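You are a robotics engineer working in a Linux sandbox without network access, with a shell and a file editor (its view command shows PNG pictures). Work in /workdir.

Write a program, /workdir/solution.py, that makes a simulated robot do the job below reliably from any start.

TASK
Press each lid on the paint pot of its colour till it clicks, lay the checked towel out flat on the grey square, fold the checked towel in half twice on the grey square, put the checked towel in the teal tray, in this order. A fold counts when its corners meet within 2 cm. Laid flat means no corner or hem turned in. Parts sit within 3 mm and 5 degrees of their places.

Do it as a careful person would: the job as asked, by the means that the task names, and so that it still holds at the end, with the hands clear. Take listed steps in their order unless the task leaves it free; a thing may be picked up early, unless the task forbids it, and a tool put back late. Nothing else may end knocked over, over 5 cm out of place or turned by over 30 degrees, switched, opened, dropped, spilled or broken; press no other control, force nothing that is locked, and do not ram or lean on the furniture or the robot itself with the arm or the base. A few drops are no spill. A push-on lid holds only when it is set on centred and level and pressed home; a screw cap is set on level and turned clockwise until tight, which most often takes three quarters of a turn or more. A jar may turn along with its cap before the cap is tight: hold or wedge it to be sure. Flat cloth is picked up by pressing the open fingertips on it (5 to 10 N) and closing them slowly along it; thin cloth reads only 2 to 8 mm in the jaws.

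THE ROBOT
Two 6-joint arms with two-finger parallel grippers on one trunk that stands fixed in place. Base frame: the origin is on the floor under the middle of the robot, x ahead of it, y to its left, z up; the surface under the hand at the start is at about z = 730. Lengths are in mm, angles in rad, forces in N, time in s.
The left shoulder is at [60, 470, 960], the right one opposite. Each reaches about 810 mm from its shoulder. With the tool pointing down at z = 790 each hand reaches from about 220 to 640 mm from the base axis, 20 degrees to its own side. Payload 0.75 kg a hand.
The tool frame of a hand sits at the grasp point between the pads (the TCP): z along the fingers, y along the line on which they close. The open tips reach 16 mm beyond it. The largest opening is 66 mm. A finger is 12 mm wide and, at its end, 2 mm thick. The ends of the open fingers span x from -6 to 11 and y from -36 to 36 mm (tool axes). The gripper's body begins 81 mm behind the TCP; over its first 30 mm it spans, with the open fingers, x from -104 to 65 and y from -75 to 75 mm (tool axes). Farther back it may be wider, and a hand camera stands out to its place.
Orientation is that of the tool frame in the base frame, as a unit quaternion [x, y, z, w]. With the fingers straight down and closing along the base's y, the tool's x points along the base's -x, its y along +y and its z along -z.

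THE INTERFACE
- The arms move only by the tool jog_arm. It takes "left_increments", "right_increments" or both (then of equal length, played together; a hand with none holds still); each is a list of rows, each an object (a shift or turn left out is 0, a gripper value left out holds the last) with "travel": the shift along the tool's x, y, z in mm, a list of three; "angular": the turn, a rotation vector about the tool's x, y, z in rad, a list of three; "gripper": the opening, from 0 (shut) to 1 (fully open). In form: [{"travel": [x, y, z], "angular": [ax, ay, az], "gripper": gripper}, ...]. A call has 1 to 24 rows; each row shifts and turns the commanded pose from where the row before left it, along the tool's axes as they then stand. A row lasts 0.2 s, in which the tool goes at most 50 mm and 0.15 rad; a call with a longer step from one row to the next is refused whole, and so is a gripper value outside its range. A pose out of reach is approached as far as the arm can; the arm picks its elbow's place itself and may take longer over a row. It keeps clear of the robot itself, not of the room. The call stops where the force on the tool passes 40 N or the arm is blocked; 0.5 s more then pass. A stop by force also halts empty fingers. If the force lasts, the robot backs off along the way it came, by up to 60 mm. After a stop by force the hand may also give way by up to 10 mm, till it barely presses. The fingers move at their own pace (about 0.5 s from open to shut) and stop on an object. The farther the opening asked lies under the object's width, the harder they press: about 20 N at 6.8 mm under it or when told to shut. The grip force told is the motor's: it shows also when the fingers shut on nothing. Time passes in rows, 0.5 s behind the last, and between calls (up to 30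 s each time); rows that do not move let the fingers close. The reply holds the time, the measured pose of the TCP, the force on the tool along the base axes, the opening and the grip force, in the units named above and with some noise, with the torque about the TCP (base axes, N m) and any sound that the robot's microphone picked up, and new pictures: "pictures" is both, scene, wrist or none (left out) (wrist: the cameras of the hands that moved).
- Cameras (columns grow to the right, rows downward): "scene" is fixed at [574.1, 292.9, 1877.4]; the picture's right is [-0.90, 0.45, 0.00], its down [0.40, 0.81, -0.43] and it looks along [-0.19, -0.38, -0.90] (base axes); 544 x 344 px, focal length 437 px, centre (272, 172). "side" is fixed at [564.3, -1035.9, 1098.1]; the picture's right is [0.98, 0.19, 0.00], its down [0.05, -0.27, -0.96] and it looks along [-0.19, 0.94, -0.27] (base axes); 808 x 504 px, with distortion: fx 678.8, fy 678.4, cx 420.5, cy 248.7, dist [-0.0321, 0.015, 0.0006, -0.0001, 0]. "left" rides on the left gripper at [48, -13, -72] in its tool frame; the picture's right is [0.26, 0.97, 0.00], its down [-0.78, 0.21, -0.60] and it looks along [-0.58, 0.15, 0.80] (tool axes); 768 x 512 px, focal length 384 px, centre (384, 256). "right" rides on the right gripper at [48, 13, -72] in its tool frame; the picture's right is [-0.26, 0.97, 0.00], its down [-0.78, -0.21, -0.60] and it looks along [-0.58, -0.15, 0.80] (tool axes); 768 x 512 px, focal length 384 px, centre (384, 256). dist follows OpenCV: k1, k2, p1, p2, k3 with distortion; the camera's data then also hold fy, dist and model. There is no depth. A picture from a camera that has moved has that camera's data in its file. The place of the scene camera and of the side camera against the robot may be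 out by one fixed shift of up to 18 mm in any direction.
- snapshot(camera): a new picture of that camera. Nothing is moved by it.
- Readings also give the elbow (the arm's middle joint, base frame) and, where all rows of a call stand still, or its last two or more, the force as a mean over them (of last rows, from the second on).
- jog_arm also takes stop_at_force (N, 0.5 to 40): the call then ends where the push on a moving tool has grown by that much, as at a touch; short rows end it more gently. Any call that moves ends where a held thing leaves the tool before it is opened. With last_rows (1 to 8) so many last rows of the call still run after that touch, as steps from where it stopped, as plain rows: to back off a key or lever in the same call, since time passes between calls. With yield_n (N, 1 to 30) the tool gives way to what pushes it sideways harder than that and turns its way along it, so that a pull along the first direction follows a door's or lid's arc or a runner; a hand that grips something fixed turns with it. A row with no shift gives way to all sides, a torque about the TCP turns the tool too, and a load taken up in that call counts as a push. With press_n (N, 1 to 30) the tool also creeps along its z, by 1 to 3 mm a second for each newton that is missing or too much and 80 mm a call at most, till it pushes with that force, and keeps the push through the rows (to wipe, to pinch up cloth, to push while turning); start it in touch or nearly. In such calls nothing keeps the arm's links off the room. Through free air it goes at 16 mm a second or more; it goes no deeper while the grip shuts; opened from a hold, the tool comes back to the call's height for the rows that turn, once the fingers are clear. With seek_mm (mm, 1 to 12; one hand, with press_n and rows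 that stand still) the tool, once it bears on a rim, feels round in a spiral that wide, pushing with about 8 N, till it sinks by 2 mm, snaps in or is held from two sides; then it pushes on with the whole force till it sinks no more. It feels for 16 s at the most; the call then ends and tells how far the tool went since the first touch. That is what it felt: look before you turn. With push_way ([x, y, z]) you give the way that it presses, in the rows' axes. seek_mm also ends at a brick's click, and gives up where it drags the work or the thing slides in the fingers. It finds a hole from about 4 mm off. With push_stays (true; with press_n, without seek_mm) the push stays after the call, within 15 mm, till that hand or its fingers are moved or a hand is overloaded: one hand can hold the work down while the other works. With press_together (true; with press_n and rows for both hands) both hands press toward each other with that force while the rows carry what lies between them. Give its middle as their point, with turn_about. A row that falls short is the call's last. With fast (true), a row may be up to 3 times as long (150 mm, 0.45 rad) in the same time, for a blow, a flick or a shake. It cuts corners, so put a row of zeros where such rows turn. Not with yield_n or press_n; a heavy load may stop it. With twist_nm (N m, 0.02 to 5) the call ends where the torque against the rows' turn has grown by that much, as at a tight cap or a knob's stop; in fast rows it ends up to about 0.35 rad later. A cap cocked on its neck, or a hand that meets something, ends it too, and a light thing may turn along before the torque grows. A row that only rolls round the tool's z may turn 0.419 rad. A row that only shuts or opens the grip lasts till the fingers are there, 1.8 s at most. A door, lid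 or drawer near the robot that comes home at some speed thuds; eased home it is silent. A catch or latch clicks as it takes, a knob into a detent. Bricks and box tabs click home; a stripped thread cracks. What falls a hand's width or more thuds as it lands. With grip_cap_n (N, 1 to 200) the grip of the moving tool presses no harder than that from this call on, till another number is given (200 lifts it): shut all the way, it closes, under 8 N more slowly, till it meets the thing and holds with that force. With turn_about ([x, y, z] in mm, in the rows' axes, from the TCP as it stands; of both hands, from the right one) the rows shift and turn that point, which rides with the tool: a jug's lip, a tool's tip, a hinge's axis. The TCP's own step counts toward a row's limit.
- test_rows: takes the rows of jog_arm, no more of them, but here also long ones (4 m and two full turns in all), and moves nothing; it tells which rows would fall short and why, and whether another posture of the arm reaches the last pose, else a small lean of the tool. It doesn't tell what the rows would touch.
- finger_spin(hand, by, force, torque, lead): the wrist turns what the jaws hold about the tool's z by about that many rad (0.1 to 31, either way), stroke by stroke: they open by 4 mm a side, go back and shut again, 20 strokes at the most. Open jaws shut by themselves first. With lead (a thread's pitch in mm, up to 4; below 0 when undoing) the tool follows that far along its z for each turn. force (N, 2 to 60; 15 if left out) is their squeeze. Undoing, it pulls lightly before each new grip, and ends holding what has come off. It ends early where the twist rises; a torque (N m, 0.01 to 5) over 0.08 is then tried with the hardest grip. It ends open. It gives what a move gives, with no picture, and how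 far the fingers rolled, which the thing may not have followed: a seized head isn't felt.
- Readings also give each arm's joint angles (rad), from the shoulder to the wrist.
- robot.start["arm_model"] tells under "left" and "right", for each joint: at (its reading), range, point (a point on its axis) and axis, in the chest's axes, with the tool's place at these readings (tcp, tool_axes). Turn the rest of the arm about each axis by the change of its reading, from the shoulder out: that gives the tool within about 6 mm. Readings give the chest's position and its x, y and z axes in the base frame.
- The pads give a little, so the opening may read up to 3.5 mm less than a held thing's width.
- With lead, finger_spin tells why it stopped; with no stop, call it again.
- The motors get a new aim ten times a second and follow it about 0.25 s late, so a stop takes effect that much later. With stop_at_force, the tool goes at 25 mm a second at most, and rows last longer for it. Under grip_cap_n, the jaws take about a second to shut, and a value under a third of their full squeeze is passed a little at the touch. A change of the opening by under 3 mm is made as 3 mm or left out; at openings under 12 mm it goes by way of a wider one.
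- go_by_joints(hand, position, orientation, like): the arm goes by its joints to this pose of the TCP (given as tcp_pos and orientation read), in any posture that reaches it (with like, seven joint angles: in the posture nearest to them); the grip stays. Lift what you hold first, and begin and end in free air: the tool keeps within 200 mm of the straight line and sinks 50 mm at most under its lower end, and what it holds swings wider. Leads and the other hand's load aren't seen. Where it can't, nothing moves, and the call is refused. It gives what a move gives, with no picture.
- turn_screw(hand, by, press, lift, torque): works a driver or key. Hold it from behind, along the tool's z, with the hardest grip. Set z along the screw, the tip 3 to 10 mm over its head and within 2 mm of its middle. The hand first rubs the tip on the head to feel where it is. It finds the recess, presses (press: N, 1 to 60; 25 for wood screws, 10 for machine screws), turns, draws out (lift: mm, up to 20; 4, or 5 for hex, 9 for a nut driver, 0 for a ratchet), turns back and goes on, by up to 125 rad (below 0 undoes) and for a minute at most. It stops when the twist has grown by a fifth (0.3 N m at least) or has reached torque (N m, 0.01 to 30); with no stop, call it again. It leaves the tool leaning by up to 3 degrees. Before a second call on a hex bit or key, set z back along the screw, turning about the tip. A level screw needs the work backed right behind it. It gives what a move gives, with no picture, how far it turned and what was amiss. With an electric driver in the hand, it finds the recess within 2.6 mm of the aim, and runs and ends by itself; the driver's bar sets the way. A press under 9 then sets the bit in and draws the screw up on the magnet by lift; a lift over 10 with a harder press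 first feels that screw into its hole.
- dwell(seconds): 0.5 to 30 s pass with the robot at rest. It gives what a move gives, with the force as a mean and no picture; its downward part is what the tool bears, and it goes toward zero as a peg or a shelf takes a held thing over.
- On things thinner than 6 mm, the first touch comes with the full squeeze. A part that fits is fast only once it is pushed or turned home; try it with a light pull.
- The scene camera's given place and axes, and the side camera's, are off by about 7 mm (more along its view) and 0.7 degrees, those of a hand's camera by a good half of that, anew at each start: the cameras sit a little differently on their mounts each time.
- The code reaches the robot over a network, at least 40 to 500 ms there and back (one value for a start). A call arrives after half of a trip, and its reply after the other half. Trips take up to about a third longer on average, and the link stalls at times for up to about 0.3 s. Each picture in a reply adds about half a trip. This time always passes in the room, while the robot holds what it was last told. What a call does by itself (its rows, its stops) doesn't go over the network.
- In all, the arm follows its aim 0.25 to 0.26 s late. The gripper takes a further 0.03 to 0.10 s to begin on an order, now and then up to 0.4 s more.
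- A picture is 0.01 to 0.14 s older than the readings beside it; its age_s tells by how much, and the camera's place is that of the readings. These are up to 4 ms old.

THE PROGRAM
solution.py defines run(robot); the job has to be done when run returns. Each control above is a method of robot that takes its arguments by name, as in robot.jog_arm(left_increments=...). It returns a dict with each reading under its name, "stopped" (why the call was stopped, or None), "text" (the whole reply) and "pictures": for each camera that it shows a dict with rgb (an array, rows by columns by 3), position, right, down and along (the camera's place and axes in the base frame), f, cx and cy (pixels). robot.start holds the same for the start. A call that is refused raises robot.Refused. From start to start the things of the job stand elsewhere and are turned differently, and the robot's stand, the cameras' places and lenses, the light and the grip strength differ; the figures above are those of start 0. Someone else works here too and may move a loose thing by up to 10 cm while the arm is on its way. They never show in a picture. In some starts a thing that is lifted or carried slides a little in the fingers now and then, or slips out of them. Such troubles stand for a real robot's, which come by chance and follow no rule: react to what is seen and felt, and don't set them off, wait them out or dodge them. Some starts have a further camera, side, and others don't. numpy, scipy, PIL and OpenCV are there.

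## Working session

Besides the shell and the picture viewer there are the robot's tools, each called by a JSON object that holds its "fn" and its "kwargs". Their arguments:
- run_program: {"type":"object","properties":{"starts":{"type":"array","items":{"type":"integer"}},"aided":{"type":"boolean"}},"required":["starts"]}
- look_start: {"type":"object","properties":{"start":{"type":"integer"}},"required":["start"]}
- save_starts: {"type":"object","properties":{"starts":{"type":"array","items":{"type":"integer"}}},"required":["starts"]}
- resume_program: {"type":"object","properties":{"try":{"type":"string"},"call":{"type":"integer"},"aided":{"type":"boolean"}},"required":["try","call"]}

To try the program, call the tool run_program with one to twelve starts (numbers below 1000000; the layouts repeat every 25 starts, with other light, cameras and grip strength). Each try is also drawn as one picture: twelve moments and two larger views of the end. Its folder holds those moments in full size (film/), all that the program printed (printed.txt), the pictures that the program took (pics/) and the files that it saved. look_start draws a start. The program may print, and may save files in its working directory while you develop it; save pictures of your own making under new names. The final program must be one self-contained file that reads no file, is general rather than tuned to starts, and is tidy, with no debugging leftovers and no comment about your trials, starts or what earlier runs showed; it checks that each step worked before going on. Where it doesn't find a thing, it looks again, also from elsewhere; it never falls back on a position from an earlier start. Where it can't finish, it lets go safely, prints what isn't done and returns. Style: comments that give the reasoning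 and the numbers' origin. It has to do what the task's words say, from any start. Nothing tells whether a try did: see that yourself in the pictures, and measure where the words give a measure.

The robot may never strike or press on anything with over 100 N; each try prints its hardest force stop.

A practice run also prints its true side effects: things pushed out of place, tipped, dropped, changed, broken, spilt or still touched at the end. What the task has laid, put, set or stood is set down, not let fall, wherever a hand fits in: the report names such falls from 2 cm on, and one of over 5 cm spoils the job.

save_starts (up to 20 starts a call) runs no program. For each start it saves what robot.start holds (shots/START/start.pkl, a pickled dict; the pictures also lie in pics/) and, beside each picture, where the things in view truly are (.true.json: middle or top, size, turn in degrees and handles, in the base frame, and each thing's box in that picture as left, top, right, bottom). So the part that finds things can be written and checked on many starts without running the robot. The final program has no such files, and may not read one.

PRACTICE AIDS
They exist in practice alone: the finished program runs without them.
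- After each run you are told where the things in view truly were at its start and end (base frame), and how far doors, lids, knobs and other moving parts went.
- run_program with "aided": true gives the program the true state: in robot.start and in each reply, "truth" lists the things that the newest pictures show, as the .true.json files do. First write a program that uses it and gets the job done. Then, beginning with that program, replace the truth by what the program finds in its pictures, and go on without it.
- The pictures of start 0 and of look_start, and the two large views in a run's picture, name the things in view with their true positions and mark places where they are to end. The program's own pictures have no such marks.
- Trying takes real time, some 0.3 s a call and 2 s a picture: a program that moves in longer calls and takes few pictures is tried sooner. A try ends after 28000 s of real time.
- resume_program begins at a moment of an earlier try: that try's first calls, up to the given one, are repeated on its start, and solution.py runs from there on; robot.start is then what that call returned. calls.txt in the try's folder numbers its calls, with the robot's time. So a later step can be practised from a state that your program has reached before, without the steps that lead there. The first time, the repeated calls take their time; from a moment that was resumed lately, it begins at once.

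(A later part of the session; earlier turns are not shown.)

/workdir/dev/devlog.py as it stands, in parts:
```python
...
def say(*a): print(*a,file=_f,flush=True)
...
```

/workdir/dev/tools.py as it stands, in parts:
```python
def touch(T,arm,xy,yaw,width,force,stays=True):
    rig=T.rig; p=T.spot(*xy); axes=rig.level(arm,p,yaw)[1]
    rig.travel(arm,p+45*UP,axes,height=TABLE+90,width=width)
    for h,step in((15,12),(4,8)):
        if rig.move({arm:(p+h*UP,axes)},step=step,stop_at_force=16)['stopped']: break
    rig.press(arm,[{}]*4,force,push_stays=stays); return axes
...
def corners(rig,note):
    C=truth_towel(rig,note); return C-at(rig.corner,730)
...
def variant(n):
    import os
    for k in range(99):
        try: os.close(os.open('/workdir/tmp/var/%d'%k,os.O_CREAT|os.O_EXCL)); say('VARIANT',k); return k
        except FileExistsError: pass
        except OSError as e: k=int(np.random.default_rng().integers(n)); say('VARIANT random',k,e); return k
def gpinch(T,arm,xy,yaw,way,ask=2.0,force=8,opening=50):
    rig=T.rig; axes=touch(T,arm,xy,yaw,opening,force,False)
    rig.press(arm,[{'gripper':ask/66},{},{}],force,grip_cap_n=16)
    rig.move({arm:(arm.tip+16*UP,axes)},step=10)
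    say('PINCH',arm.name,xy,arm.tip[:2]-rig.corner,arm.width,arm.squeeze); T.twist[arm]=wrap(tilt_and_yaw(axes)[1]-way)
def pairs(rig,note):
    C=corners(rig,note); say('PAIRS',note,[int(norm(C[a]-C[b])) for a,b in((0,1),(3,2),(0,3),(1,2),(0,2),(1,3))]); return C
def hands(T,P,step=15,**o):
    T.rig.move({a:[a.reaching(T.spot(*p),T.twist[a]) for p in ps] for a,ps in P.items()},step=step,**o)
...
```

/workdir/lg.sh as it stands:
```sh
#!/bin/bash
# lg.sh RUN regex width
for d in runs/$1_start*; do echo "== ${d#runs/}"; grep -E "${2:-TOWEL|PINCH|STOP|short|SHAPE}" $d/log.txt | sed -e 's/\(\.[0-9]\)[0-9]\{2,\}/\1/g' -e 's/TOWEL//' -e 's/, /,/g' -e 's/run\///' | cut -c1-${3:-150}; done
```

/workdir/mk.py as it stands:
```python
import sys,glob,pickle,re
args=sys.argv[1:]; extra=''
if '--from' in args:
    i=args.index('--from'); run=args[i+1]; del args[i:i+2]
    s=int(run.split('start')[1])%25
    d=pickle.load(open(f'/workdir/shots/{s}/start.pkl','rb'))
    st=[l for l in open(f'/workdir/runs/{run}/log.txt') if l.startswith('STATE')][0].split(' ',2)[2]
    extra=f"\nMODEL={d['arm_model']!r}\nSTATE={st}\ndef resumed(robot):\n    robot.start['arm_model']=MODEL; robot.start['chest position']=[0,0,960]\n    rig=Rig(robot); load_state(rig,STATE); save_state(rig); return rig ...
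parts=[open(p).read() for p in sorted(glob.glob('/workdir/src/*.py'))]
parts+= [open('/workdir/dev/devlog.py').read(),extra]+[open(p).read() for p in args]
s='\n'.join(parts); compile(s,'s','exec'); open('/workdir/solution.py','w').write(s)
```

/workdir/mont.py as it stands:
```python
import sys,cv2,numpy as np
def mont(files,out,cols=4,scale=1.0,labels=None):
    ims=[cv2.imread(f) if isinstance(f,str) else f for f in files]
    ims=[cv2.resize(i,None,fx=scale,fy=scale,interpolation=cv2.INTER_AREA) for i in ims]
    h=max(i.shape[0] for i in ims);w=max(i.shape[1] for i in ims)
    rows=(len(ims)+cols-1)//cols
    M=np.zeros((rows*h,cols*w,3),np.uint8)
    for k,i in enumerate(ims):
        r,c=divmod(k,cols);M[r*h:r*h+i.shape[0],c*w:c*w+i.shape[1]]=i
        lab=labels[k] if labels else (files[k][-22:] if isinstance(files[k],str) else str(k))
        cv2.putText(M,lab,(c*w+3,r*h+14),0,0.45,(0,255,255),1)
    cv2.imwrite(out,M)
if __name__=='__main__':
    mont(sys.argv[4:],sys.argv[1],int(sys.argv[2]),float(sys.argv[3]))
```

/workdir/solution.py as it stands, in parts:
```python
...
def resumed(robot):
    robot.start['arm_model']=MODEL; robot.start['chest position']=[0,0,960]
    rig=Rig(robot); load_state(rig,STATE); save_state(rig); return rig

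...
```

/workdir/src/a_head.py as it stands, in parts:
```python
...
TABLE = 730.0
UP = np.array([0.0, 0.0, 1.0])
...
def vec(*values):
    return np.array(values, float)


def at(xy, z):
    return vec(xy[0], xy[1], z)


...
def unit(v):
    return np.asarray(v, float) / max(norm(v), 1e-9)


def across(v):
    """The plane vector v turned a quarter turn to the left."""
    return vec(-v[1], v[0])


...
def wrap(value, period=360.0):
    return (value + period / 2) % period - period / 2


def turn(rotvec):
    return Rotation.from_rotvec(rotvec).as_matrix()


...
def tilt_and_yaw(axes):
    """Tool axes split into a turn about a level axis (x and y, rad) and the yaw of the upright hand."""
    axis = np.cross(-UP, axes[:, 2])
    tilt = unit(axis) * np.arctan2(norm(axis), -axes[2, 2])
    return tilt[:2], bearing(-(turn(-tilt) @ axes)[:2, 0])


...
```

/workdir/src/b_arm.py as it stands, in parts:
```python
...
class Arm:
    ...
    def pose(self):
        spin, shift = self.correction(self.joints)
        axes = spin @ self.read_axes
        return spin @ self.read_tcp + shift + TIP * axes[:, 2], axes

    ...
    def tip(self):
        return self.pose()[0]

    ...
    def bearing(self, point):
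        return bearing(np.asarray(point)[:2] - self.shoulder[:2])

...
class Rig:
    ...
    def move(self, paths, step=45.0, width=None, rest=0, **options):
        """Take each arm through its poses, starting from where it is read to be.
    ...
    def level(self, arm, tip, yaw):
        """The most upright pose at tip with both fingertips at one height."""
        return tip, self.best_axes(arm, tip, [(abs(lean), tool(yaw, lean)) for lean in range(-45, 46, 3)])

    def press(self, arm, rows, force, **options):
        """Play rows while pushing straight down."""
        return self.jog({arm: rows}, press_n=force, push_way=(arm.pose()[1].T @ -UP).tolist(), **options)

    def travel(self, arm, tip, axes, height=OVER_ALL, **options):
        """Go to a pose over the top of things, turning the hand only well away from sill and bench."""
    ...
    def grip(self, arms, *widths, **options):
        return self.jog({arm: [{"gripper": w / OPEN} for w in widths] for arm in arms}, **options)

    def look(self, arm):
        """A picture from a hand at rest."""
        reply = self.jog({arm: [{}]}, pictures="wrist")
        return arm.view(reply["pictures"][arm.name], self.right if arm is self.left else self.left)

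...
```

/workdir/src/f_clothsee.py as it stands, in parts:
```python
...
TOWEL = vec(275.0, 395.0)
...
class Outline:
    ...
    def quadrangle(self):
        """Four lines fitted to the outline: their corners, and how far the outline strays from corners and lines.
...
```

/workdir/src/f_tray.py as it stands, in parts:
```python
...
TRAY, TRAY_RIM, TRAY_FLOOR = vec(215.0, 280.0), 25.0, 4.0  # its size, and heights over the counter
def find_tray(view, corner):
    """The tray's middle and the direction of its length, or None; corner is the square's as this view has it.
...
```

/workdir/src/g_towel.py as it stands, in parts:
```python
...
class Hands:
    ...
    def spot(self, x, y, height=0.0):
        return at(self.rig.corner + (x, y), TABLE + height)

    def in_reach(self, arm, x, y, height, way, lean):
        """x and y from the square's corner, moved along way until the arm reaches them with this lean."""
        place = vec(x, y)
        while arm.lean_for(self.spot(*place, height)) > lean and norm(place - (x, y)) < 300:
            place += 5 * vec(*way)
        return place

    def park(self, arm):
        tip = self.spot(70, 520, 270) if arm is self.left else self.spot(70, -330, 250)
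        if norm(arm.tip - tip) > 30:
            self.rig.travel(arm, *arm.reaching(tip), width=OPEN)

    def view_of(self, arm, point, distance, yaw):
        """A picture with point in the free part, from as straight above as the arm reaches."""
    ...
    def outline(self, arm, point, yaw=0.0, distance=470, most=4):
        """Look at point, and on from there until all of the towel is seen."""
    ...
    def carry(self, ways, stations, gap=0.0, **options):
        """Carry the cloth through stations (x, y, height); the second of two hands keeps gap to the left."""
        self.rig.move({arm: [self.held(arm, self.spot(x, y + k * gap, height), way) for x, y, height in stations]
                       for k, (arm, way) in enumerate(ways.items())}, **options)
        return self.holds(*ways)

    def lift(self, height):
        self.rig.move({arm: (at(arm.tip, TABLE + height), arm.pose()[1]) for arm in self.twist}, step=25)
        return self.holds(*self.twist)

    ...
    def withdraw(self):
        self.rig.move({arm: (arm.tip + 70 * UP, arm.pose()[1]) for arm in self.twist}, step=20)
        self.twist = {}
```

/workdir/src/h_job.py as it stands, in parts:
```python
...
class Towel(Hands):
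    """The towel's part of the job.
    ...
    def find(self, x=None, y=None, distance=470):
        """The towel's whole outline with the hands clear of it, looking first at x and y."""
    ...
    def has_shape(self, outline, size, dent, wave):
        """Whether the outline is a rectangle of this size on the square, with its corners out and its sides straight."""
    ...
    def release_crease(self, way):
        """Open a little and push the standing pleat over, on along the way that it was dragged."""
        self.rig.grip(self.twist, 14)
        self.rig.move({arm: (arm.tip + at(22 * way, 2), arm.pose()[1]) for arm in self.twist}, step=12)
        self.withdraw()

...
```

```bash
cd /workdir && cat > dev/e31.py <<'E'
def transport(T,o,V):
    rig=T.rig; R=T.right
    c=o.quadrangle()[0]; near,far=sorted(((c[1]+c[2])/2,(c[3]+c[0])/2),key=lambda e:e[1]); ey=unit(far-near); b=bearing(ey)
    inside,opening,force,roll=V
    T.park(T.left); xy=near+inside*ey-rig.corner
    axes=rig.level(R,T.spot(*xy),b-90)[1]; axes=turn(at(-across(ey),0)*np.radians(roll))@axes
    p=T.spot(*xy)+opening/2*np.sin(np.radians(roll))*UP; rig.travel(R,p+45*UP,axes,height=TABLE+90,width=opening)
    for h,step in((17,12),(6,8)):
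        if rig.move({R:(p+h*UP,axes)},step=step,stop_at_force=16)['stopped']: break
    rig.press(R,[{}]*4,force); rig.look(R); rig.press(R,[{'gripper':0},{},{}],force,grip_cap_n=16)
    rig.move({R:(R.tip+14*UP,axes)},step=10,width=0); T.twist[R]=wrap(tilt_and_yaw(axes)[1]-b)
    say('PINCH',xy,R.tip[:2]-rig.corner,R.width,R.squeeze); rig.look(R)
    T.lift(215); pairs(rig,'hung3')
    middle,way=T.tray; way=way*np.sign(way[1]); middle=middle-rig.corner
    start,end=middle+(TRAY[1]/2+20)*way,middle-(TOWEL[1]/4-15)*way; ways={R:bearing(way)}
    start=T.in_reach(R,*start,190,(-0.5,-0.9),58)
    T.carry(ways,[(*start,215),(*start,188)],step=20,rest=2); T.carry(ways,[(*end,TRAY_FLOOR+12)],step=15); pairs(rig,'laid3')
    T.release_crease(-way); pairs(rig,'tray'); T.outline(R,T.tray[0],R.bearing(T.tray[0]),300,1)
def run(robot):
    rig=resumed(robot); T=Towel(rig); L,R=rig.left,rig.right; V=variant(3); T.park(R); T.find_tray()
    C=corners(rig,'strip')[:,:2]; r,l=(C[0]+C[1])/2,(C[2]+C[3])/2; ey=unit(l-r); ex=-across(ey); b=bearing(ex)
    opening,force=[(64,22),(50,26),(64,10)][V]
    m=(r+l)/2-62*ex; gpinch(T,L,m,b,0,0,force,opening); T.lift(205); pairs(rig,'hung')
    hands(T,{L:[(135,380,198)]},20,rest=3); hands(T,{L:[(135,210,135),(135,45,10)]}); pairs(rig,'laid'); T.release_crease(vec(0,-1))
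    pairs(rig,'fold2'); o=T.find(150,130,330); T.has_shape(o,TOWEL/2,18,14)
    transport(T,o,[(12,50,8,0),(12,50,8,15),(32,50,24,0)][V])
E
rm -rf tmp/var/*; python3 mk.py dev/tools.py dev/e31.py --from 027_start3
```

```text
(no output)
```

{"fn": "resume_program", "kwargs": {"try": "031_start3", "call": 237, "aided": true}}

```text
start 3: the program ran to its end; ended at 541 s after 44 calls; force stops 0; side effects: none; picture: runs/042_start3/film.png
truly, at the start (base frame, mm): four-pot paint set middle [448.0, -371.0, 750.0], turned -88.0 degrees; blue paint lid middle [410.0, -449.0, 735.0], turned -44.0 degrees; yellow paint lid middle [282.0, -402.0, 735.0], turned 35.0 degrees; purple paint lid middle [263.0, -271.0, 735.0], turned -177.0 degrees; orange paint lid middle [469.0, -273.0, 735.0], turned -80.0 degrees; checked towel middle [346.0, -118.0, 747.0], its own corners [[270.0, 24.0, 749.0], [266.0, -66.0, 731.0], [480.0, -183.0, 731.0], [465.0, -134.0, 733.0]], 24% lying open; grey square top [480.0, 295.0, 730.0], turned -90.0 degrees; towel tray top [622.0, -160.0, 734.0], turned -90.0 degrees; teal tray middle [622.0, -160.0, 742.0], turned -90.0 degrees
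truly, at the end (base frame, mm): four-pot paint set middle [448.0, -371.0, 750.0], turned -88.0 degrees; blue paint lid middle [410.0, -449.0, 735.0], turned -44.0 degrees; yellow paint lid middle [282.0, -402.0, 735.0], turned 35.0 degrees; purple paint lid middle [263.0, -271.0, 735.0], turned -177.0 degrees; orange paint lid middle [469.0, -273.0, 735.0], turned -80.0 degrees; checked towel middle [605.0, -172.0, 747.0], its own corners [[554.0, -44.0, 758.0], [644.0, -104.0, 752.0], [707.0, -134.0, 735.0], [544.0, -63.0, 763.0]], 27% lying open; grey square top [480.0, 295.0, 730.0], turned -90.0 degrees; towel tray top [622.0, -160.0, 734.0], turned -90.0 degrees; teal tray middle [622.0, -160.0, 742.0], turned -90.0 degrees; yellow t-shirt middle [447.0, 699.0, 782.0], its own corners (two of the hem, then the upper outer ends) [[544.0, 730.0, 779.0], [541.0, 666.0, 785.0], [475.0, 644.0, 780.0], [468.0, 755.0, 780.0]], the middle of its top edge [546.0, 700.0, 777.0], 27% lying open; folded yellow t-shirt middle [465.0, 693.0, 760.0], turned -89.0 degrees; folded yellow t-shirt middle [460.0, 697.0, 740.0], turned -91.0 degrees
```

{"fn": "resume_program", "kwargs": {"try": "031_start3", "call": 237, "aided": true}}

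```text
start 3: the program ran to its end; ended at 548 s after 46 calls; force stops 0; side effects: none; picture: runs/043_start3/film.png
truly, at the start (base frame, mm): four-pot paint set middle [448.0, -371.0, 750.0], turned -88.0 degrees; blue paint lid middle [410.0, -449.0, 735.0], turned -44.0 degrees; yellow paint lid middle [282.0, -402.0, 735.0], turned 35.0 degrees; purple paint lid middle [263.0, -271.0, 735.0], turned -177.0 degrees; orange paint lid middle [469.0, -273.0, 735.0], turned -80.0 degrees; checked towel middle [346.0, -118.0, 747.0], its own corners [[270.0, 24.0, 749.0], [266.0, -66.0, 731.0], [480.0, -183.0, 731.0], [465.0, -134.0, 733.0]], 24% lying open; grey square top [480.0, 295.0, 730.0], turned -90.0 degrees; towel tray top [622.0, -160.0, 734.0], turned -90.0 degrees; teal tray middle [622.0, -160.0, 742.0], turned -90.0 degrees
truly, at the end (base frame, mm): four-pot paint set middle [448.0, -371.0, 750.0], turned -88.0 degrees; blue paint lid middle [410.0, -449.0, 735.0], turned -44.0 degrees; yellow paint lid middle [282.0, -402.0, 735.0], turned 35.0 degrees; purple paint lid middle [263.0, -271.0, 735.0], turned -177.0 degrees; orange paint lid middle [469.0, -273.0, 735.0], turned -80.0 degrees; checked towel middle [584.0, -106.0, 747.0], its own corners [[512.0, -38.0, 731.0], [666.0, -49.0, 738.0], [705.0, -59.0, 735.0], [543.0, 6.0, 731.0]], 32% lying open; grey square top [480.0, 295.0, 730.0], turned -90.0 degrees; towel tray top [622.0, -160.0, 734.0], turned -90.0 degrees; teal tray middle [622.0, -160.0, 742.0], turned -90.0 degrees; yellow t-shirt middle [447.0, 699.0, 782.0], its own corners (two of the hem, then the upper outer ends) [[544.0, 730.0, 779.0], [541.0, 666.0, 785.0], [475.0, 644.0, 780.0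], [468.0, 755.0, 780.0]], the middle of its top edge [546.0, 700.0, 777.0], 27% lying open; folded yellow t-shirt middle [465.0, 693.0, 760.0], turned -89.0 degrees; folded yellow t-shirt middle [460.0, 697.0, 740.0], turned -91.0 degrees
```

{"fn": "resume_program", "kwargs": {"try": "031_start3", "call": 237, "aided": true}}

```text
start 3: the program ran to its end; ended at 541 s after 44 calls; force stops 0; side effects: none; picture: runs/044_start3/film.png
truly, at the start (base frame, mm): four-pot paint set middle [448.0, -371.0, 750.0], turned -88.0 degrees; blue paint lid middle [410.0, -449.0, 735.0], turned -44.0 degrees; yellow paint lid middle [282.0, -402.0, 735.0], turned 35.0 degrees; purple paint lid middle [263.0, -271.0, 735.0], turned -177.0 degrees; orange paint lid middle [469.0, -273.0, 735.0], turned -80.0 degrees; checked towel middle [346.0, -118.0, 747.0], its own corners [[270.0, 24.0, 749.0], [266.0, -66.0, 731.0], [480.0, -183.0, 731.0], [465.0, -134.0, 733.0]], 24% lying open; grey square top [480.0, 295.0, 730.0], turned -90.0 degrees; towel tray top [622.0, -160.0, 734.0], turned -90.0 degrees; teal tray middle [622.0, -160.0, 742.0], turned -90.0 degrees
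truly, at the end (base frame, mm): four-pot paint set middle [448.0, -371.0, 750.0], turned -88.0 degrees; blue paint lid middle [410.0, -449.0, 735.0], turned -44.0 degrees; yellow paint lid middle [282.0, -402.0, 735.0], turned 35.0 degrees; purple paint lid middle [263.0, -271.0, 735.0], turned -177.0 degrees; orange paint lid middle [469.0, -273.0, 735.0], turned -80.0 degrees; checked towel middle [610.0, -164.0, 741.0], its own corners [[671.0, -59.0, 735.0], [618.0, -34.0, 742.0], [675.0, -95.0, 739.0], [667.0, -87.0, 738.0]], 28% lying open; grey square top [480.0, 295.0, 730.0], turned -90.0 degrees; towel tray top [622.0, -160.0, 734.0], turned -90.0 degrees; teal tray middle [622.0, -160.0, 742.0], turned -90.0 degrees; yellow t-shirt middle [447.0, 699.0, 782.0], its own corners (two of the hem, then the upper outer ends) [[544.0, 730.0, 779.0], [541.0, 666.0, 785.0], [475.0, 644.0, 780.0], [468.0, 755.0, 780.0]], the middle of its top edge [546.0, 700.0, 777.0], 27% lying open; folded yellow t-shirt middle [465.0, 693.0, 760.0], turned -89.0 degrees; folded yellow t-shirt middle [460.0, 697.0, 740.0], turned -91.0 degrees
```

```bash
cd /workdir; for r in 042 043 044; do ./lg.sh $r 'VARI|TOWEL|PINCH|PAIRS|STOP|short|SHAPE|Error' | sed 's/edges.*//'; done; python3 mont.py tmp/m.png 3 1 $(for r in 042 043 044; do ls runs/${r}_start*/o*.png | head -1; done) $(for r in 042 043 044; do ls runs/${r}_start*/o*.png | tail -1; done)
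```

```text
== 042_start3
VARIANT 0
#1  strip [[215,15,5],[214,14,6],[221,408,3],[218,410,1]] 0.51 742.0 
PINCH left [155. 213.] [163.  206.7] 4.1 17.3
#9  hung [[164,193,1],[168,199,21],[218,223,33],[204,219,23]] 0.07 944.0 
PAIRS hung [21,17,52,56,69,41]
#13  laid [[155,241,1],[162,212,1],[206,212,1],[199,217,1]] 0.24 764.0 
PAIRS laid [29,8,50,44,58,37]
#17  fold2 [[154,222,1],[161,193,1],[204,190,1],[198,197,1]] 0.25 772.0 
PAIRS fold2 [29,9,50,43,59,37]
SHAPE [137.5 197.5] off [ 14.1  -3.6 -14.8 -12.2] dent 17.2 wave 15.2 area 0.94 [72.5 14.5] [214.4 223. ]
PINCH [136.3  28.2] [134.8  28.1] 7.0 14.8
#34  hung3 [[140,38,15],[139,15,40],[185,14,60],[173,23,43]] 0.07 973.0 
PAIRS hung3 [33,22,45,50,68,35]
#37  laid3 [[305,-36,40],[406,-71,22],[472,-95,5],[312,-37,41]] 0.23 834.0 
PAIRS laid3 [108,173,7,72,180,101]
#41  tray [[322,-56,25],[414,-118,20],[478,-149,5],[323,-71,34]] 0.23 842.0 
PAIRS tray [111,175,17,72,182,103]
== 043_start3
VARIANT 1
#1  strip [[215,15,5],[214,14,6],[221,408,3],[218,410,1]] 0.51 742.0 
PINCH left [155. 213.] [161.7 207.9] 2.2 16.2
#9  hung [[179,138,9],[178,185,4],[190,205,5],[170,268,1]] 0.14 939.0 
PAIRS hung [47,65,129,23,68,82]
#13  laid [[115,182,1],[164,223,5],[218,225,1],[95,278,1]] 0.28 765.0 
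PAIRS laid [64,133,97,54,111,87]
#17  fold2 [[115,175,1],[165,218,5],[219,214,1],[94,270,1]] 0.29 763.0 
PAIRS fold2 [66,136,96,54,111,87]
SHAPE [137.5 197.5] off [ 46.2 -17.8  -0.7  71.3] dent 51.3 wave 36.7 area 1.10 [45.2 23.5] [223.3 268.8]
PINCH [155.6  38.5] [156.2  40.8] 2.2 16.0
#36  hung3 [[148,1,5],[181,35,26],[214,64,35],[130,101,1]] 0.12 955.0 
PAIRS hung3 [51,97,101,44,96,87]
#39  laid3 [[282,-53,1],[436,-64,8],[475,-74,5],[321,-1,1]] 0.3 816.0 
PAIRS laid3 [154,170,65,40,194,131]
#43  tray [[282,-53,1],[436,-64,8],[475,-74,5],[313,-9,1]] 0.32 790.0 
PAIRS tray [154,174,53,40,194,134]
== 044_start3
VARIANT 2
#1  strip [[215,15,5],[214,14,6],[221,408,3],[218,410,1]] 0.51 742.0 
PINCH left [155. 213.] [157.7 210.5] 6.8 18.0
#9  hung [[198,199,2],[192,200,18],[213,220,39],[204,214,28]] 0.07 951.0 
PAIRS hung [17,15,30,35,45,20]
#13  laid [[171,251,1],[191,222,10],[190,218,9],[184,225,6]] 0.26 761.0 
PAIRS laid [36,9,29,4,38,8]
#17  fold2 [[173,233,1],[192,205,10],[192,200,9],[185,208,6]] 0.28 760.0 
PAIRS fold2 [35,11,28,5,38,8]
SHAPE [137.5 197.5] off [ 8.5  3.1 32.8 -4.7] dent 22.5 wave 13.5 area 1.09 [62.8 11.5] [214.8 235. ]
PINCH [138.9  43.5] [147.1  58.5] 10.8 13.4
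#34  hung3 [[192,34,10],[162,47,5],[202,50,47],[191,47,38]] 0.08 933.0 
PAIRS hung3 [33,14,30,58,41,43]
#37  laid3 [[441,-74,5],[389,-49,12],[446,-110,8],[437,-102,8]] 0.23 831.0 
PAIRS laid3 [58,12,28,83,36,71]
#41  tray [[441,-74,5],[388,-49,12],[445,-110,9],[437,-102,8]] 0.28 765.0 
PAIRS tray [59,11,28,83,36,72]
```

View /workdir/tmp/m.png

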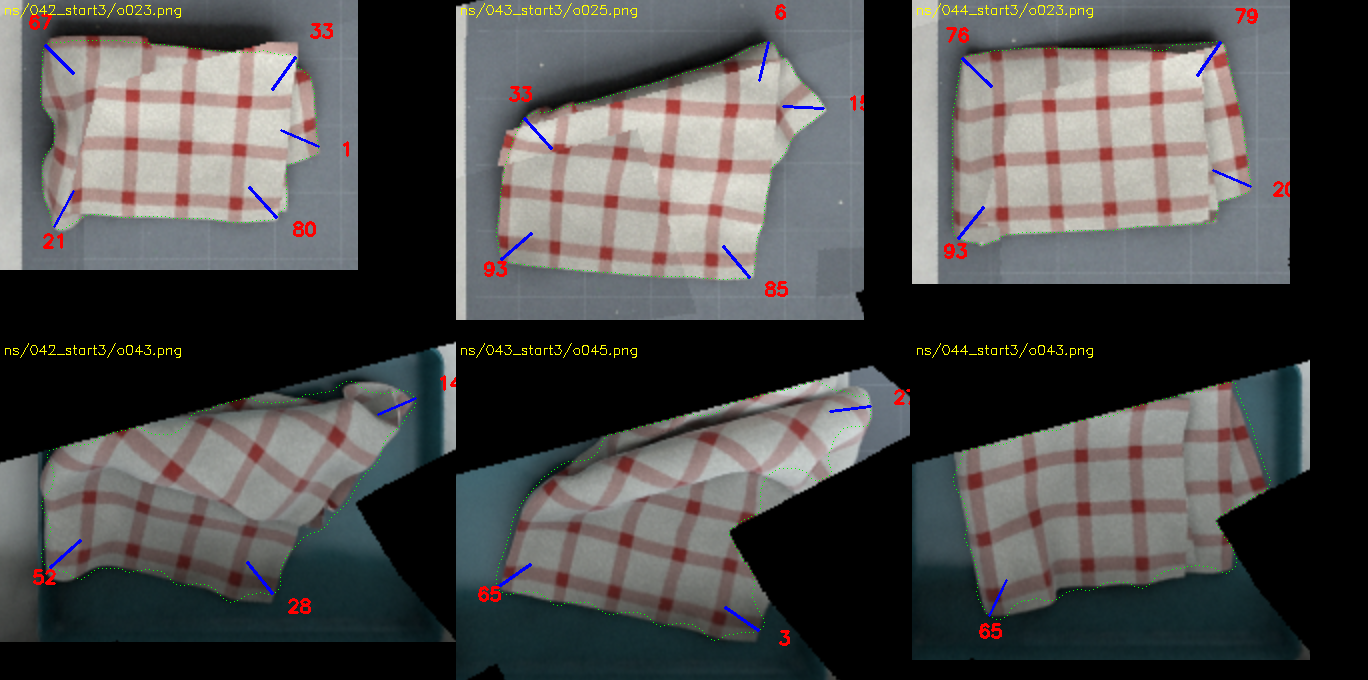

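```bash
cd /workdir && cat >> dev/tools.py <<'E'
def epinch(T,arm,edge,inward,yaw,depth=42,opening=52,force=10,shift=1.0):
    rig=T.rig; xy=vec(*edge)+(depth-opening/2)*inward; axes=touch(T,arm,xy,yaw,opening,force,False)
    step=(arm.pose()[1].T@at(shift*inward*opening/8,0)).tolist()
    rig.press(arm,[{'gripper':0,'travel':step}]+[{'travel':step}]*3+[{},{}],force,grip_cap_n=16)
    rig.move({arm:(arm.tip+16*UP,axes)},step=10,width=0)
    say('PINCH',arm.name,xy,arm.tip[:2]-rig.corner,arm.width,arm.squeeze); T.twist[arm]=tilt_and_yaw(axes)[1]
def side(T,arm): 
    r=T.rig.robot.snapshot(camera='side') if 'side' in T.rig.robot.start['pictures'] else None
E
cat > dev/e32.py <<'E'
def run(robot):
    rig=resumed(robot); T=Towel(rig); L,R=rig.left,rig.right; V=variant(3); T.park(R)
    C=corners(rig,'strip')[:,:2]; r,l=(C[0]+C[1])/2,(C[2]+C[3])/2; ey=unit(l-r); ex=-across(ey); b=bearing(ex)
    if V==0:
        epinch(T,L,r-55*ex,ey,b); C=pairs(rig,'pinched'); off=(C[0]+C[1])[:2]/2-(L.tip[:2]-rig.corner)
        hands(T,{L:[(160,120,200),(160,160,385),(160,-20,380)]},25,rest=3); pairs(rig,'hung')
        hands(T,{L:[(160,120,322),(160,260,195)]},18,rest=2); C=pairs(rig,'half'); T.view_of(R,T.spot(160,100),350,70); T.park(R)
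        q=(C[2]+C[3])[:2]/2-55*ex+25*ey
        hands(T,{L:[(160,200,165),(q[0],q[1]+70,85),(*q,14)]},15,rest=2); pairs(rig,'over')
        rig.grip([L],52); T.withdraw()
    else:
        depth,opening={1:(30,44),2:(42,52)}[V]
        epinch(T,L,l-55*ex,-ey,b,depth,opening); pairs(rig,'pinched'); rig.look(L); p=L.tip[:2]-rig.corner; q=r-55*ex+8*ey
        hands(T,{L:[(*(p+f*(q-p)),z) for f,z in((0.15,70),(0.5,120),(0.8,70),(1,18))]},18,rest=2); pairs(rig,'over'); rig.look(L)
        rig.grip([L],30); T.withdraw()
    pairs(rig,'fold2'); T.has_shape(T.find(150,130,330),TOWEL/2,18,14)
E
rm -rf tmp/var/*; python3 mk.py dev/tools.py dev/e32.py --from 027_start3
```

```text
(no output)
```

{"fn": "resume_program", "kwargs": {"try": "031_start3", "call": 237, "aided": true}}

```text
start 3: the program ran to its end; ended at 507 s after 25 calls; force stops 0; side effects: none; picture: runs/045_start3/film.png
truly, at the start (base frame, mm): four-pot paint set middle [448.0, -371.0, 750.0], turned -88.0 degrees; blue paint lid middle [410.0, -449.0, 735.0], turned -44.0 degrees; yellow paint lid middle [282.0, -402.0, 735.0], turned 35.0 degrees; purple paint lid middle [263.0, -271.0, 735.0], turned -177.0 degrees; orange paint lid middle [469.0, -273.0, 735.0], turned -80.0 degrees; checked towel middle [346.0, -118.0, 747.0], its own corners [[270.0, 24.0, 749.0], [266.0, -66.0, 731.0], [480.0, -183.0, 731.0], [465.0, -134.0, 733.0]], 24% lying open; grey square top [480.0, 295.0, 730.0], turned -90.0 degrees; towel tray top [622.0, -160.0, 734.0], turned -90.0 degrees; teal tray middle [622.0, -160.0, 742.0], turned -90.0 degrees
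truly, at the end (base frame, mm): four-pot paint set middle [448.0, -371.0, 750.0], turned -88.0 degrees; blue paint lid middle [410.0, -449.0, 735.0], turned -44.0 degrees; yellow paint lid middle [282.0, -402.0, 735.0], turned 35.0 degrees; purple paint lid middle [263.0, -271.0, 735.0], turned -177.0 degrees; orange paint lid middle [469.0, -273.0, 735.0], turned -80.0 degrees; checked towel middle [383.0, 130.0, 736.0], its own corners [[449.0, 52.0, 734.0], [447.0, 48.0, 738.0], [474.0, 54.0, 731.0], [422.0, 22.0, 732.0]], 29% lying open; grey square top [480.0, 295.0, 730.0], turned -90.0 degrees; towel tray top [622.0, -160.0, 734.0], turned -90.0 degrees; teal tray middle [622.0, -160.0, 742.0], turned -90.0 degrees
```

{"fn": "resume_program", "kwargs": {"try": "031_start3", "call": 237, "aided": true}}

```text
start 3: the program ran to its end; ended at 496 s after 22 calls; force stops 0; side effects: none; picture: runs/046_start3/film.png
truly, at the start (base frame, mm): four-pot paint set middle [448.0, -371.0, 750.0], turned -88.0 degrees; blue paint lid middle [410.0, -449.0, 735.0], turned -44.0 degrees; yellow paint lid middle [282.0, -402.0, 735.0], turned 35.0 degrees; purple paint lid middle [263.0, -271.0, 735.0], turned -177.0 degrees; orange paint lid middle [469.0, -273.0, 735.0], turned -80.0 degrees; checked towel middle [346.0, -118.0, 747.0], its own corners [[270.0, 24.0, 749.0], [266.0, -66.0, 731.0], [480.0, -183.0, 731.0], [465.0, -134.0, 733.0]], 24% lying open; grey square top [480.0, 295.0, 730.0], turned -90.0 degrees; towel tray top [622.0, -160.0, 734.0], turned -90.0 degrees; teal tray middle [622.0, -160.0, 742.0], turned -90.0 degrees
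truly, at the end (base frame, mm): four-pot paint set middle [448.0, -371.0, 750.0], turned -88.0 degrees; blue paint lid middle [410.0, -449.0, 735.0], turned -44.0 degrees; yellow paint lid middle [282.0, -402.0, 735.0], turned 35.0 degrees; purple paint lid middle [263.0, -271.0, 735.0], turned -177.0 degrees; orange paint lid middle [469.0, -273.0, 735.0], turned -80.0 degrees; checked towel middle [390.0, 132.0, 737.0], its own corners [[446.0, 32.0, 731.0], [445.0, 30.0, 732.0], [429.0, 8.0, 748.0], [451.0, 200.0, 735.0]], 28% lying open; grey square top [480.0, 295.0, 730.0], turned -90.0 degrees; towel tray top [622.0, -160.0, 734.0], turned -90.0 degrees; teal tray middle [622.0, -160.0, 742.0], turned -90.0 degrees
```

{"fn": "resume_program", "kwargs": {"try": "031_start3", "call": 237, "aided": true}}

```text
start 3: the program ran to its end; ended at 497 s after 22 calls; force stops 0; side effects: none; picture: runs/047_start3/film.png
truly, at the start (base frame, mm): four-pot paint set middle [448.0, -371.0, 750.0], turned -88.0 degrees; blue paint lid middle [410.0, -449.0, 735.0], turned -44.0 degrees; yellow paint lid middle [282.0, -402.0, 735.0], turned 35.0 degrees; purple paint lid middle [263.0, -271.0, 735.0], turned -177.0 degrees; orange paint lid middle [469.0, -273.0, 735.0], turned -80.0 degrees; checked towel middle [346.0, -118.0, 747.0], its own corners [[270.0, 24.0, 749.0], [266.0, -66.0, 731.0], [480.0, -183.0, 731.0], [465.0, -134.0, 733.0]], 24% lying open; grey square top [480.0, 295.0, 730.0], turned -90.0 degrees; towel tray top [622.0, -160.0, 734.0], turned -90.0 degrees; teal tray middle [622.0, -160.0, 742.0], turned -90.0 degrees
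truly, at the end (base frame, mm): four-pot paint set middle [448.0, -371.0, 750.0], turned -88.0 degrees; blue paint lid middle [410.0, -449.0, 735.0], turned -44.0 degrees; yellow paint lid middle [282.0, -402.0, 735.0], turned 35.0 degrees; purple paint lid middle [263.0, -271.0, 735.0], turned -177.0 degrees; orange paint lid middle [469.0, -273.0, 735.0], turned -80.0 degrees; checked towel middle [385.0, 113.0, 736.0], its own corners [[445.0, 26.0, 731.0], [443.0, 23.0, 732.0], [432.0, 0.0, 744.0], [411.0, 19.0, 750.0]], 25% lying open; grey square top [480.0, 295.0, 730.0], turned -90.0 degrees; towel tray top [622.0, -160.0, 734.0], turned -90.0 degrees; teal tray middle [622.0, -160.0, 742.0], turned -90.0 degrees
```

```bash
cd /workdir; for r in 045 046 047; do ./lg.sh $r 'VARI|TOWEL|PINCH|PAIRS f|STOP|short|SHAPE|Error' | sed 's/edges.*//'; done; python3 mont.py tmp/m.png 3 1 $(for r in 045 046 047; do ls runs/${r}_start*/o*.png | tail -1; done); ls runs/045_start3/pics | tail -30
```

```text
== 045_start3
VARIANT 0
#1  strip [[215,15,5],[214,14,6],[221,408,3],[218,410,1]] 0.51 742.0 
PINCH left [159.7  32.2] [158.2  55.2] 5.1 27.8
#8  pinched [[204,27,15],[200,28,18],[221,403,3],[218,405,1]] 0.47 764.0 
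#11  hung [[210,-27,392],[204,-30,393],[246,8,22],[219,-19,8]] 0.07 1129.0 
#13  half [[207,232,195],[205,233,199],[243,38,1],[192,6,1]] 0.34 942.0 
#18  over [[218,35,6],[211,32,8],[244,38,1],[192,6,2]] 0.28 760.0 
#21  fold2 [[219,36,4],[217,32,8],[244,38,1],[192,6,2]] 0.29 761.0 
PAIRS fold2 [6,61,40,28,25,36]
SHAPE [137.5 197.5] off [15.6 23.2  0.1  1.6] dent 14.3 wave 13.0 area 1.13 [83.  7.] [247.2 228.4]
== 046_start3
VARIANT 1
#1  strip [[215,15,5],[214,14,6],[221,408,3],[218,410,1]] 0.51 742.0 
PINCH left [164.4 401.7] [169.  379.2] 1.9 16.3
#8  pinched [[215,17,5],[214,16,6],[220,372,34],[223,400,1]] 0.5 764.0 
#12  over [[216,16,1],[215,14,2],[199,-2,26],[221,184,5]] 0.28 765.0 
#16  fold2 [[216,16,1],[215,14,2],[199,-7,18],[221,184,5]] 0.28 764.0 
PAIRS fold2 [2,193,168,31,33,170]
SHAPE [137.5 197.5] off [-12.4   1.7  33.    8.8] dent 8.1 wave 36.6 area 1.09 [84.5 -4.3] [250.5 234.4]
== 047_start3
VARIANT 2
#1  strip [[215,15,5],[214,14,6],[221,408,3],[218,410,1]] 0.51 742.0 
PINCH left [164.3 393.7] [171.1 366. ] 3.0 16.9
#8  pinched [[215,15,4],[214,14,6],[208,368,54],[204,371,38]] 0.48 784.0 
#12  over [[215,10,4],[212,8,5],[197,22,50],[193,31,34]] 0.25 780.0 
#16  fold2 [[215,10,1],[213,7,2],[202,-15,14],[181,3,20]] 0.25 762.0 
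PAIRS fold2 [3,28,39,28,31,36]
SHAPE [137.5 197.5] off [ -9.3  -0.2 -11.2   4.7] dent 6.3 wave 10.1 area 0.99 [ 83.  -16.6] [241.9 196. ]
285_left.json
285_left.png
286_scene.json
286_scene.png
293_scene.json
293_scene.png
296_scene.json
296_scene.png
298_scene.json
298_scene.png
300_right.json
300_right.png
303_scene.json
303_scene.png
306_scene.json
306_scene.png
308_left.json
308_left.png
310_left.json
310_left.png
```

View /workdir/tmp/m.png

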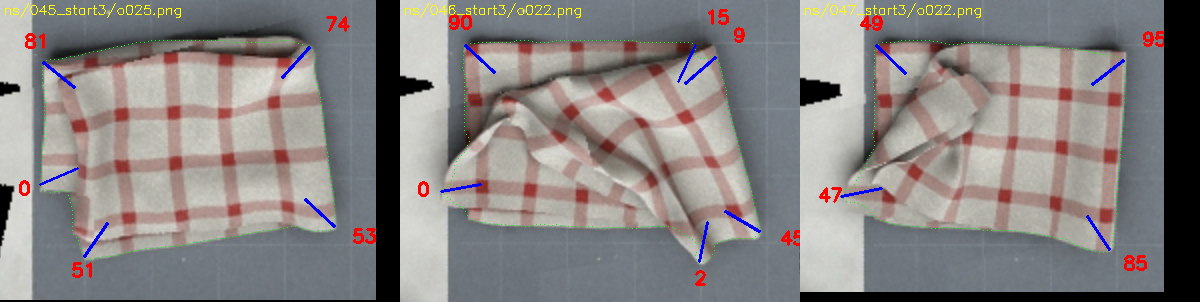

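```bash
cd /workdir && cat > dev/e33.py <<'E'
def run(robot):
    rig=resumed(robot); T=Towel(rig); L,R=rig.left,rig.right; V=variant(3); T.park(R)
    C=corners(rig,'strip')[:,:2]; r,l=(C[0]+C[1])/2,(C[2]+C[3])/2; ey=unit(l-r); ex=-across(ey); b=bearing(ex)
    dx=[16,32,14][V]; m=(r+l)/2-dx*ex
    if V<2: gpinch(T,L,m,b,0,0,10,64)
    else: epinch(T,L,(r+l)/2,-ex,b-90,46,56); T.twist[L]=b-90
    T.lift(225); pairs(rig,'hung')
    if V==0: T.view_of(R,T.spot(*m)+100*UP,400,70); T.park(R)
    hands(T,{L:[(190,-110,205)]},20,rest=3); hands(T,{L:[(190,70,135),(190,235,10)]}); pairs(rig,'laid'); T.release_crease(vec(0,1))
    pairs(rig,'fold2'); T.has_shape(T.find(150,130,330),TOWEL/2,18,14)
E
rm -rf tmp/var/*; python3 mk.py dev/tools.py dev/e33.py --from 027_start3
```

```text
(no output)
```

{"fn": "resume_program", "kwargs": {"try": "031_start3", "call": 237, "aided": true}}

```text
start 3: the program ran to its end; ended at 511 s after 26 calls; force stops 0; side effects: none; picture: runs/048_start3/film.png
truly, at the start (base frame, mm): four-pot paint set middle [448.0, -371.0, 750.0], turned -88.0 degrees; blue paint lid middle [410.0, -449.0, 735.0], turned -44.0 degrees; yellow paint lid middle [282.0, -402.0, 735.0], turned 35.0 degrees; purple paint lid middle [263.0, -271.0, 735.0], turned -177.0 degrees; orange paint lid middle [469.0, -273.0, 735.0], turned -80.0 degrees; checked towel middle [346.0, -118.0, 747.0], its own corners [[270.0, 24.0, 749.0], [266.0, -66.0, 731.0], [480.0, -183.0, 731.0], [465.0, -134.0, 733.0]], 24% lying open; grey square top [480.0, 295.0, 730.0], turned -90.0 degrees; towel tray top [622.0, -160.0, 734.0], turned -90.0 degrees; teal tray middle [622.0, -160.0, 742.0], turned -90.0 degrees
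truly, at the end (base frame, mm): four-pot paint set middle [448.0, -371.0, 750.0], turned -88.0 degrees; blue paint lid middle [410.0, -449.0, 735.0], turned -44.0 degrees; yellow paint lid middle [282.0, -402.0, 735.0], turned 35.0 degrees; purple paint lid middle [263.0, -271.0, 735.0], turned -177.0 degrees; orange paint lid middle [469.0, -273.0, 735.0], turned -80.0 degrees; checked towel middle [402.0, 162.0, 740.0], its own corners [[373.0, 7.0, 736.0], [489.0, 132.0, 731.0], [522.0, 185.0, 731.0], [414.0, 167.0, 731.0]], 34% lying open; grey square top [480.0, 295.0, 730.0], turned -90.0 degrees; towel tray top [622.0, -160.0, 734.0], turned -90.0 degrees; yellow t-shirt middle [447.0, 699.0, 782.0], its own corners (two of the hem, then the upper outer ends) [[544.0, 730.0, 779.0], [541.0, 666.0, 785.0], [475.0, 644.0, 780.0], [468.0, 755.0, 780.0]], the middle of its top edge [546.0, 700.0, 777.0], 27% lying open; folded yellow t-shirt middle [465.0, 693.0, 760.0], turned -89.0 degrees; folded yellow t-shirt middle [460.0, 697.0, 740.0], turned -91.0 degrees; teal tray middle [622.0, -160.0, 742.0], turned -90.0 degrees
```

{"fn": "resume_program", "kwargs": {"try": "031_start3", "call": 237, "aided": true}}

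```text
start 3: the program ran to its end; ended at 501 s after 21 calls; force stops 0; side effects: none; picture: runs/049_start3/film.png
truly, at the start (base frame, mm): four-pot paint set middle [448.0, -371.0, 750.0], turned -88.0 degrees; blue paint lid middle [410.0, -449.0, 735.0], turned -44.0 degrees; yellow paint lid middle [282.0, -402.0, 735.0], turned 35.0 degrees; purple paint lid middle [263.0, -271.0, 735.0], turned -177.0 degrees; orange paint lid middle [469.0, -273.0, 735.0], turned -80.0 degrees; checked towel middle [346.0, -118.0, 747.0], its own corners [[270.0, 24.0, 749.0], [266.0, -66.0, 731.0], [480.0, -183.0, 731.0], [465.0, -134.0, 733.0]], 24% lying open; grey square top [480.0, 295.0, 730.0], turned -90.0 degrees; towel tray top [622.0, -160.0, 734.0], turned -90.0 degrees; teal tray middle [622.0, -160.0, 742.0], turned -90.0 degrees
truly, at the end (base frame, mm): four-pot paint set middle [448.0, -371.0, 750.0], turned -88.0 degrees; blue paint lid middle [410.0, -449.0, 735.0], turned -44.0 degrees; yellow paint lid middle [282.0, -402.0, 735.0], turned 35.0 degrees; purple paint lid middle [263.0, -271.0, 735.0], turned -177.0 degrees; orange paint lid middle [469.0, -273.0, 735.0], turned -80.0 degrees; checked towel middle [401.0, 176.0, 736.0], its own corners [[460.0, 64.0, 735.0], [481.0, 89.0, 731.0], [482.0, 118.0, 731.0], [463.0, 97.0, 732.0]], 29% lying open; grey square top [480.0, 295.0, 730.0], turned -90.0 degrees; towel tray top [622.0, -160.0, 734.0], turned -90.0 degrees; teal tray middle [622.0, -160.0, 742.0], turned -90.0 degrees
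```

{"fn": "resume_program", "kwargs": {"try": "031_start3", "call": 237, "aided": true}}

```text
start 3: the program ran to its end; ended at 506 s after 25 calls; force stops 0; side effects: none; picture: runs/050_start3/film.png
truly, at the start (base frame, mm): four-pot paint set middle [448.0, -371.0, 750.0], turned -88.0 degrees; blue paint lid middle [410.0, -449.0, 735.0], turned -44.0 degrees; yellow paint lid middle [282.0, -402.0, 735.0], turned 35.0 degrees; purple paint lid middle [263.0, -271.0, 735.0], turned -177.0 degrees; orange paint lid middle [469.0, -273.0, 735.0], turned -80.0 degrees; checked towel middle [346.0, -118.0, 747.0], its own corners [[270.0, 24.0, 749.0], [266.0, -66.0, 731.0], [480.0, -183.0, 731.0], [465.0, -134.0, 733.0]], 24% lying open; grey square top [480.0, 295.0, 730.0], turned -90.0 degrees; towel tray top [622.0, -160.0, 734.0], turned -90.0 degrees; teal tray middle [622.0, -160.0, 742.0], turned -90.0 degrees
truly, at the end (base frame, mm): four-pot paint set middle [448.0, -371.0, 750.0], turned -88.0 degrees; blue paint lid middle [410.0, -449.0, 735.0], turned -44.0 degrees; yellow paint lid middle [282.0, -402.0, 735.0], turned 35.0 degrees; purple paint lid middle [263.0, -271.0, 735.0], turned -177.0 degrees; orange paint lid middle [469.0, -273.0, 735.0], turned -80.0 degrees; checked towel middle [405.0, 144.0, 741.0], its own corners [[381.0, -18.0, 735.0], [475.0, 133.0, 741.0], [475.0, 188.0, 731.0], [378.0, 149.0, 731.0]], 29% lying open; grey square top [480.0, 295.0, 730.0], turned -90.0 degrees; towel tray top [622.0, -160.0, 734.0], turned -90.0 degrees; teal tray middle [622.0, -160.0, 742.0], turned -90.0 degrees
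```

```bash
cd /workdir; for r in 048 049 050; do ./lg.sh $r 'VARI|TOWEL|PINCH|PAIRS f|STOP|short|SHAPE|Error' | sed 's/edges.*//'; done; python3 mont.py tmp/m.png 4 1 $(for r in 048 049 050; do ls runs/${r}_start*/o*.png | tail -1; done) $(ls runs/048_start3/pics/*right.png | tail -1)
```

```text
== 048_start3
VARIANT 0
#1  strip [[215,15,5],[214,14,6],[221,408,3],[218,410,1]] 0.51 742.0 
PINCH left [201.  212.5] [202.6 212.2] 10.8 15.2
#9  hung [[190,85,5],[232,217,42],[244,222,66],[184,323,1]] 0.16 972.0 
#16  laid [[162,-22,6],[248,61,3],[287,106,1],[181,139,1]] 0.31 768.0 
#20  fold2 [[143,-8,7],[260,118,4],[291,170,1],[183,151,1]] 0.3 837.0 
PAIRS fold2 [172,109,165,60,232,83]
SHAPE [137.5 197.5] off [213.5  77.3 -70.9  54.9] dent 81.2 wave 50.8 area 1.30 [ 95.6 -10.8] [293.2 306.8]
== 049_start3
VARIANT 1
#1  strip [[215,15,5],[214,14,6],[221,408,3],[218,410,1]] 0.51 742.0 
PINCH left [185.  212.7] [188.6 211.1] 3.5 16.8
#9  hung [[223,179,35],[238,166,57],[235,205,67],[225,203,58]] 0.07 973.0 
#13  laid [[230,35,5],[252,59,1],[252,91,1],[233,70,2]] 0.26 763.0 
#17  fold2 [[230,48,5],[251,73,1],[252,102,1],[233,81,2]] 0.29 763.0 
PAIRS fold2 [32,28,33,29,58,19]
SHAPE [137.5 197.5] off [19.   2.9 36.4 -0.2] dent 25.7 wave 20.2 area 1.15 [91.4 37.1] [255.5 281.3]
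== 050_start3
VARIANT 2
#1  strip [[215,15,5],[214,14,6],[221,408,3],[218,410,1]] 0.51 742.0 
PINCH left [199.  212.5] [173.9 207.6] 3.0 11.6
#9  hung [[174,50,4],[237,203,80],[228,195,79],[108,338,1]] 0.18 962.0 
#13  laid [[166,-43,5],[243,89,11],[246,144,1],[148,112,1]] 0.28 784.0 
#17  fold2 [[151,-33,5],[245,117,11],[245,172,1],[148,133,1]] 0.29 780.0 
PAIRS fold2 [177,104,167,55,226,98]
SHAPE [137.5 197.5] off [ -1.   34.3 107.8  60.5] dent 63.9 wave 38.6 area 1.15 [ 98.3 -35.9] [281.6 291.6]
```

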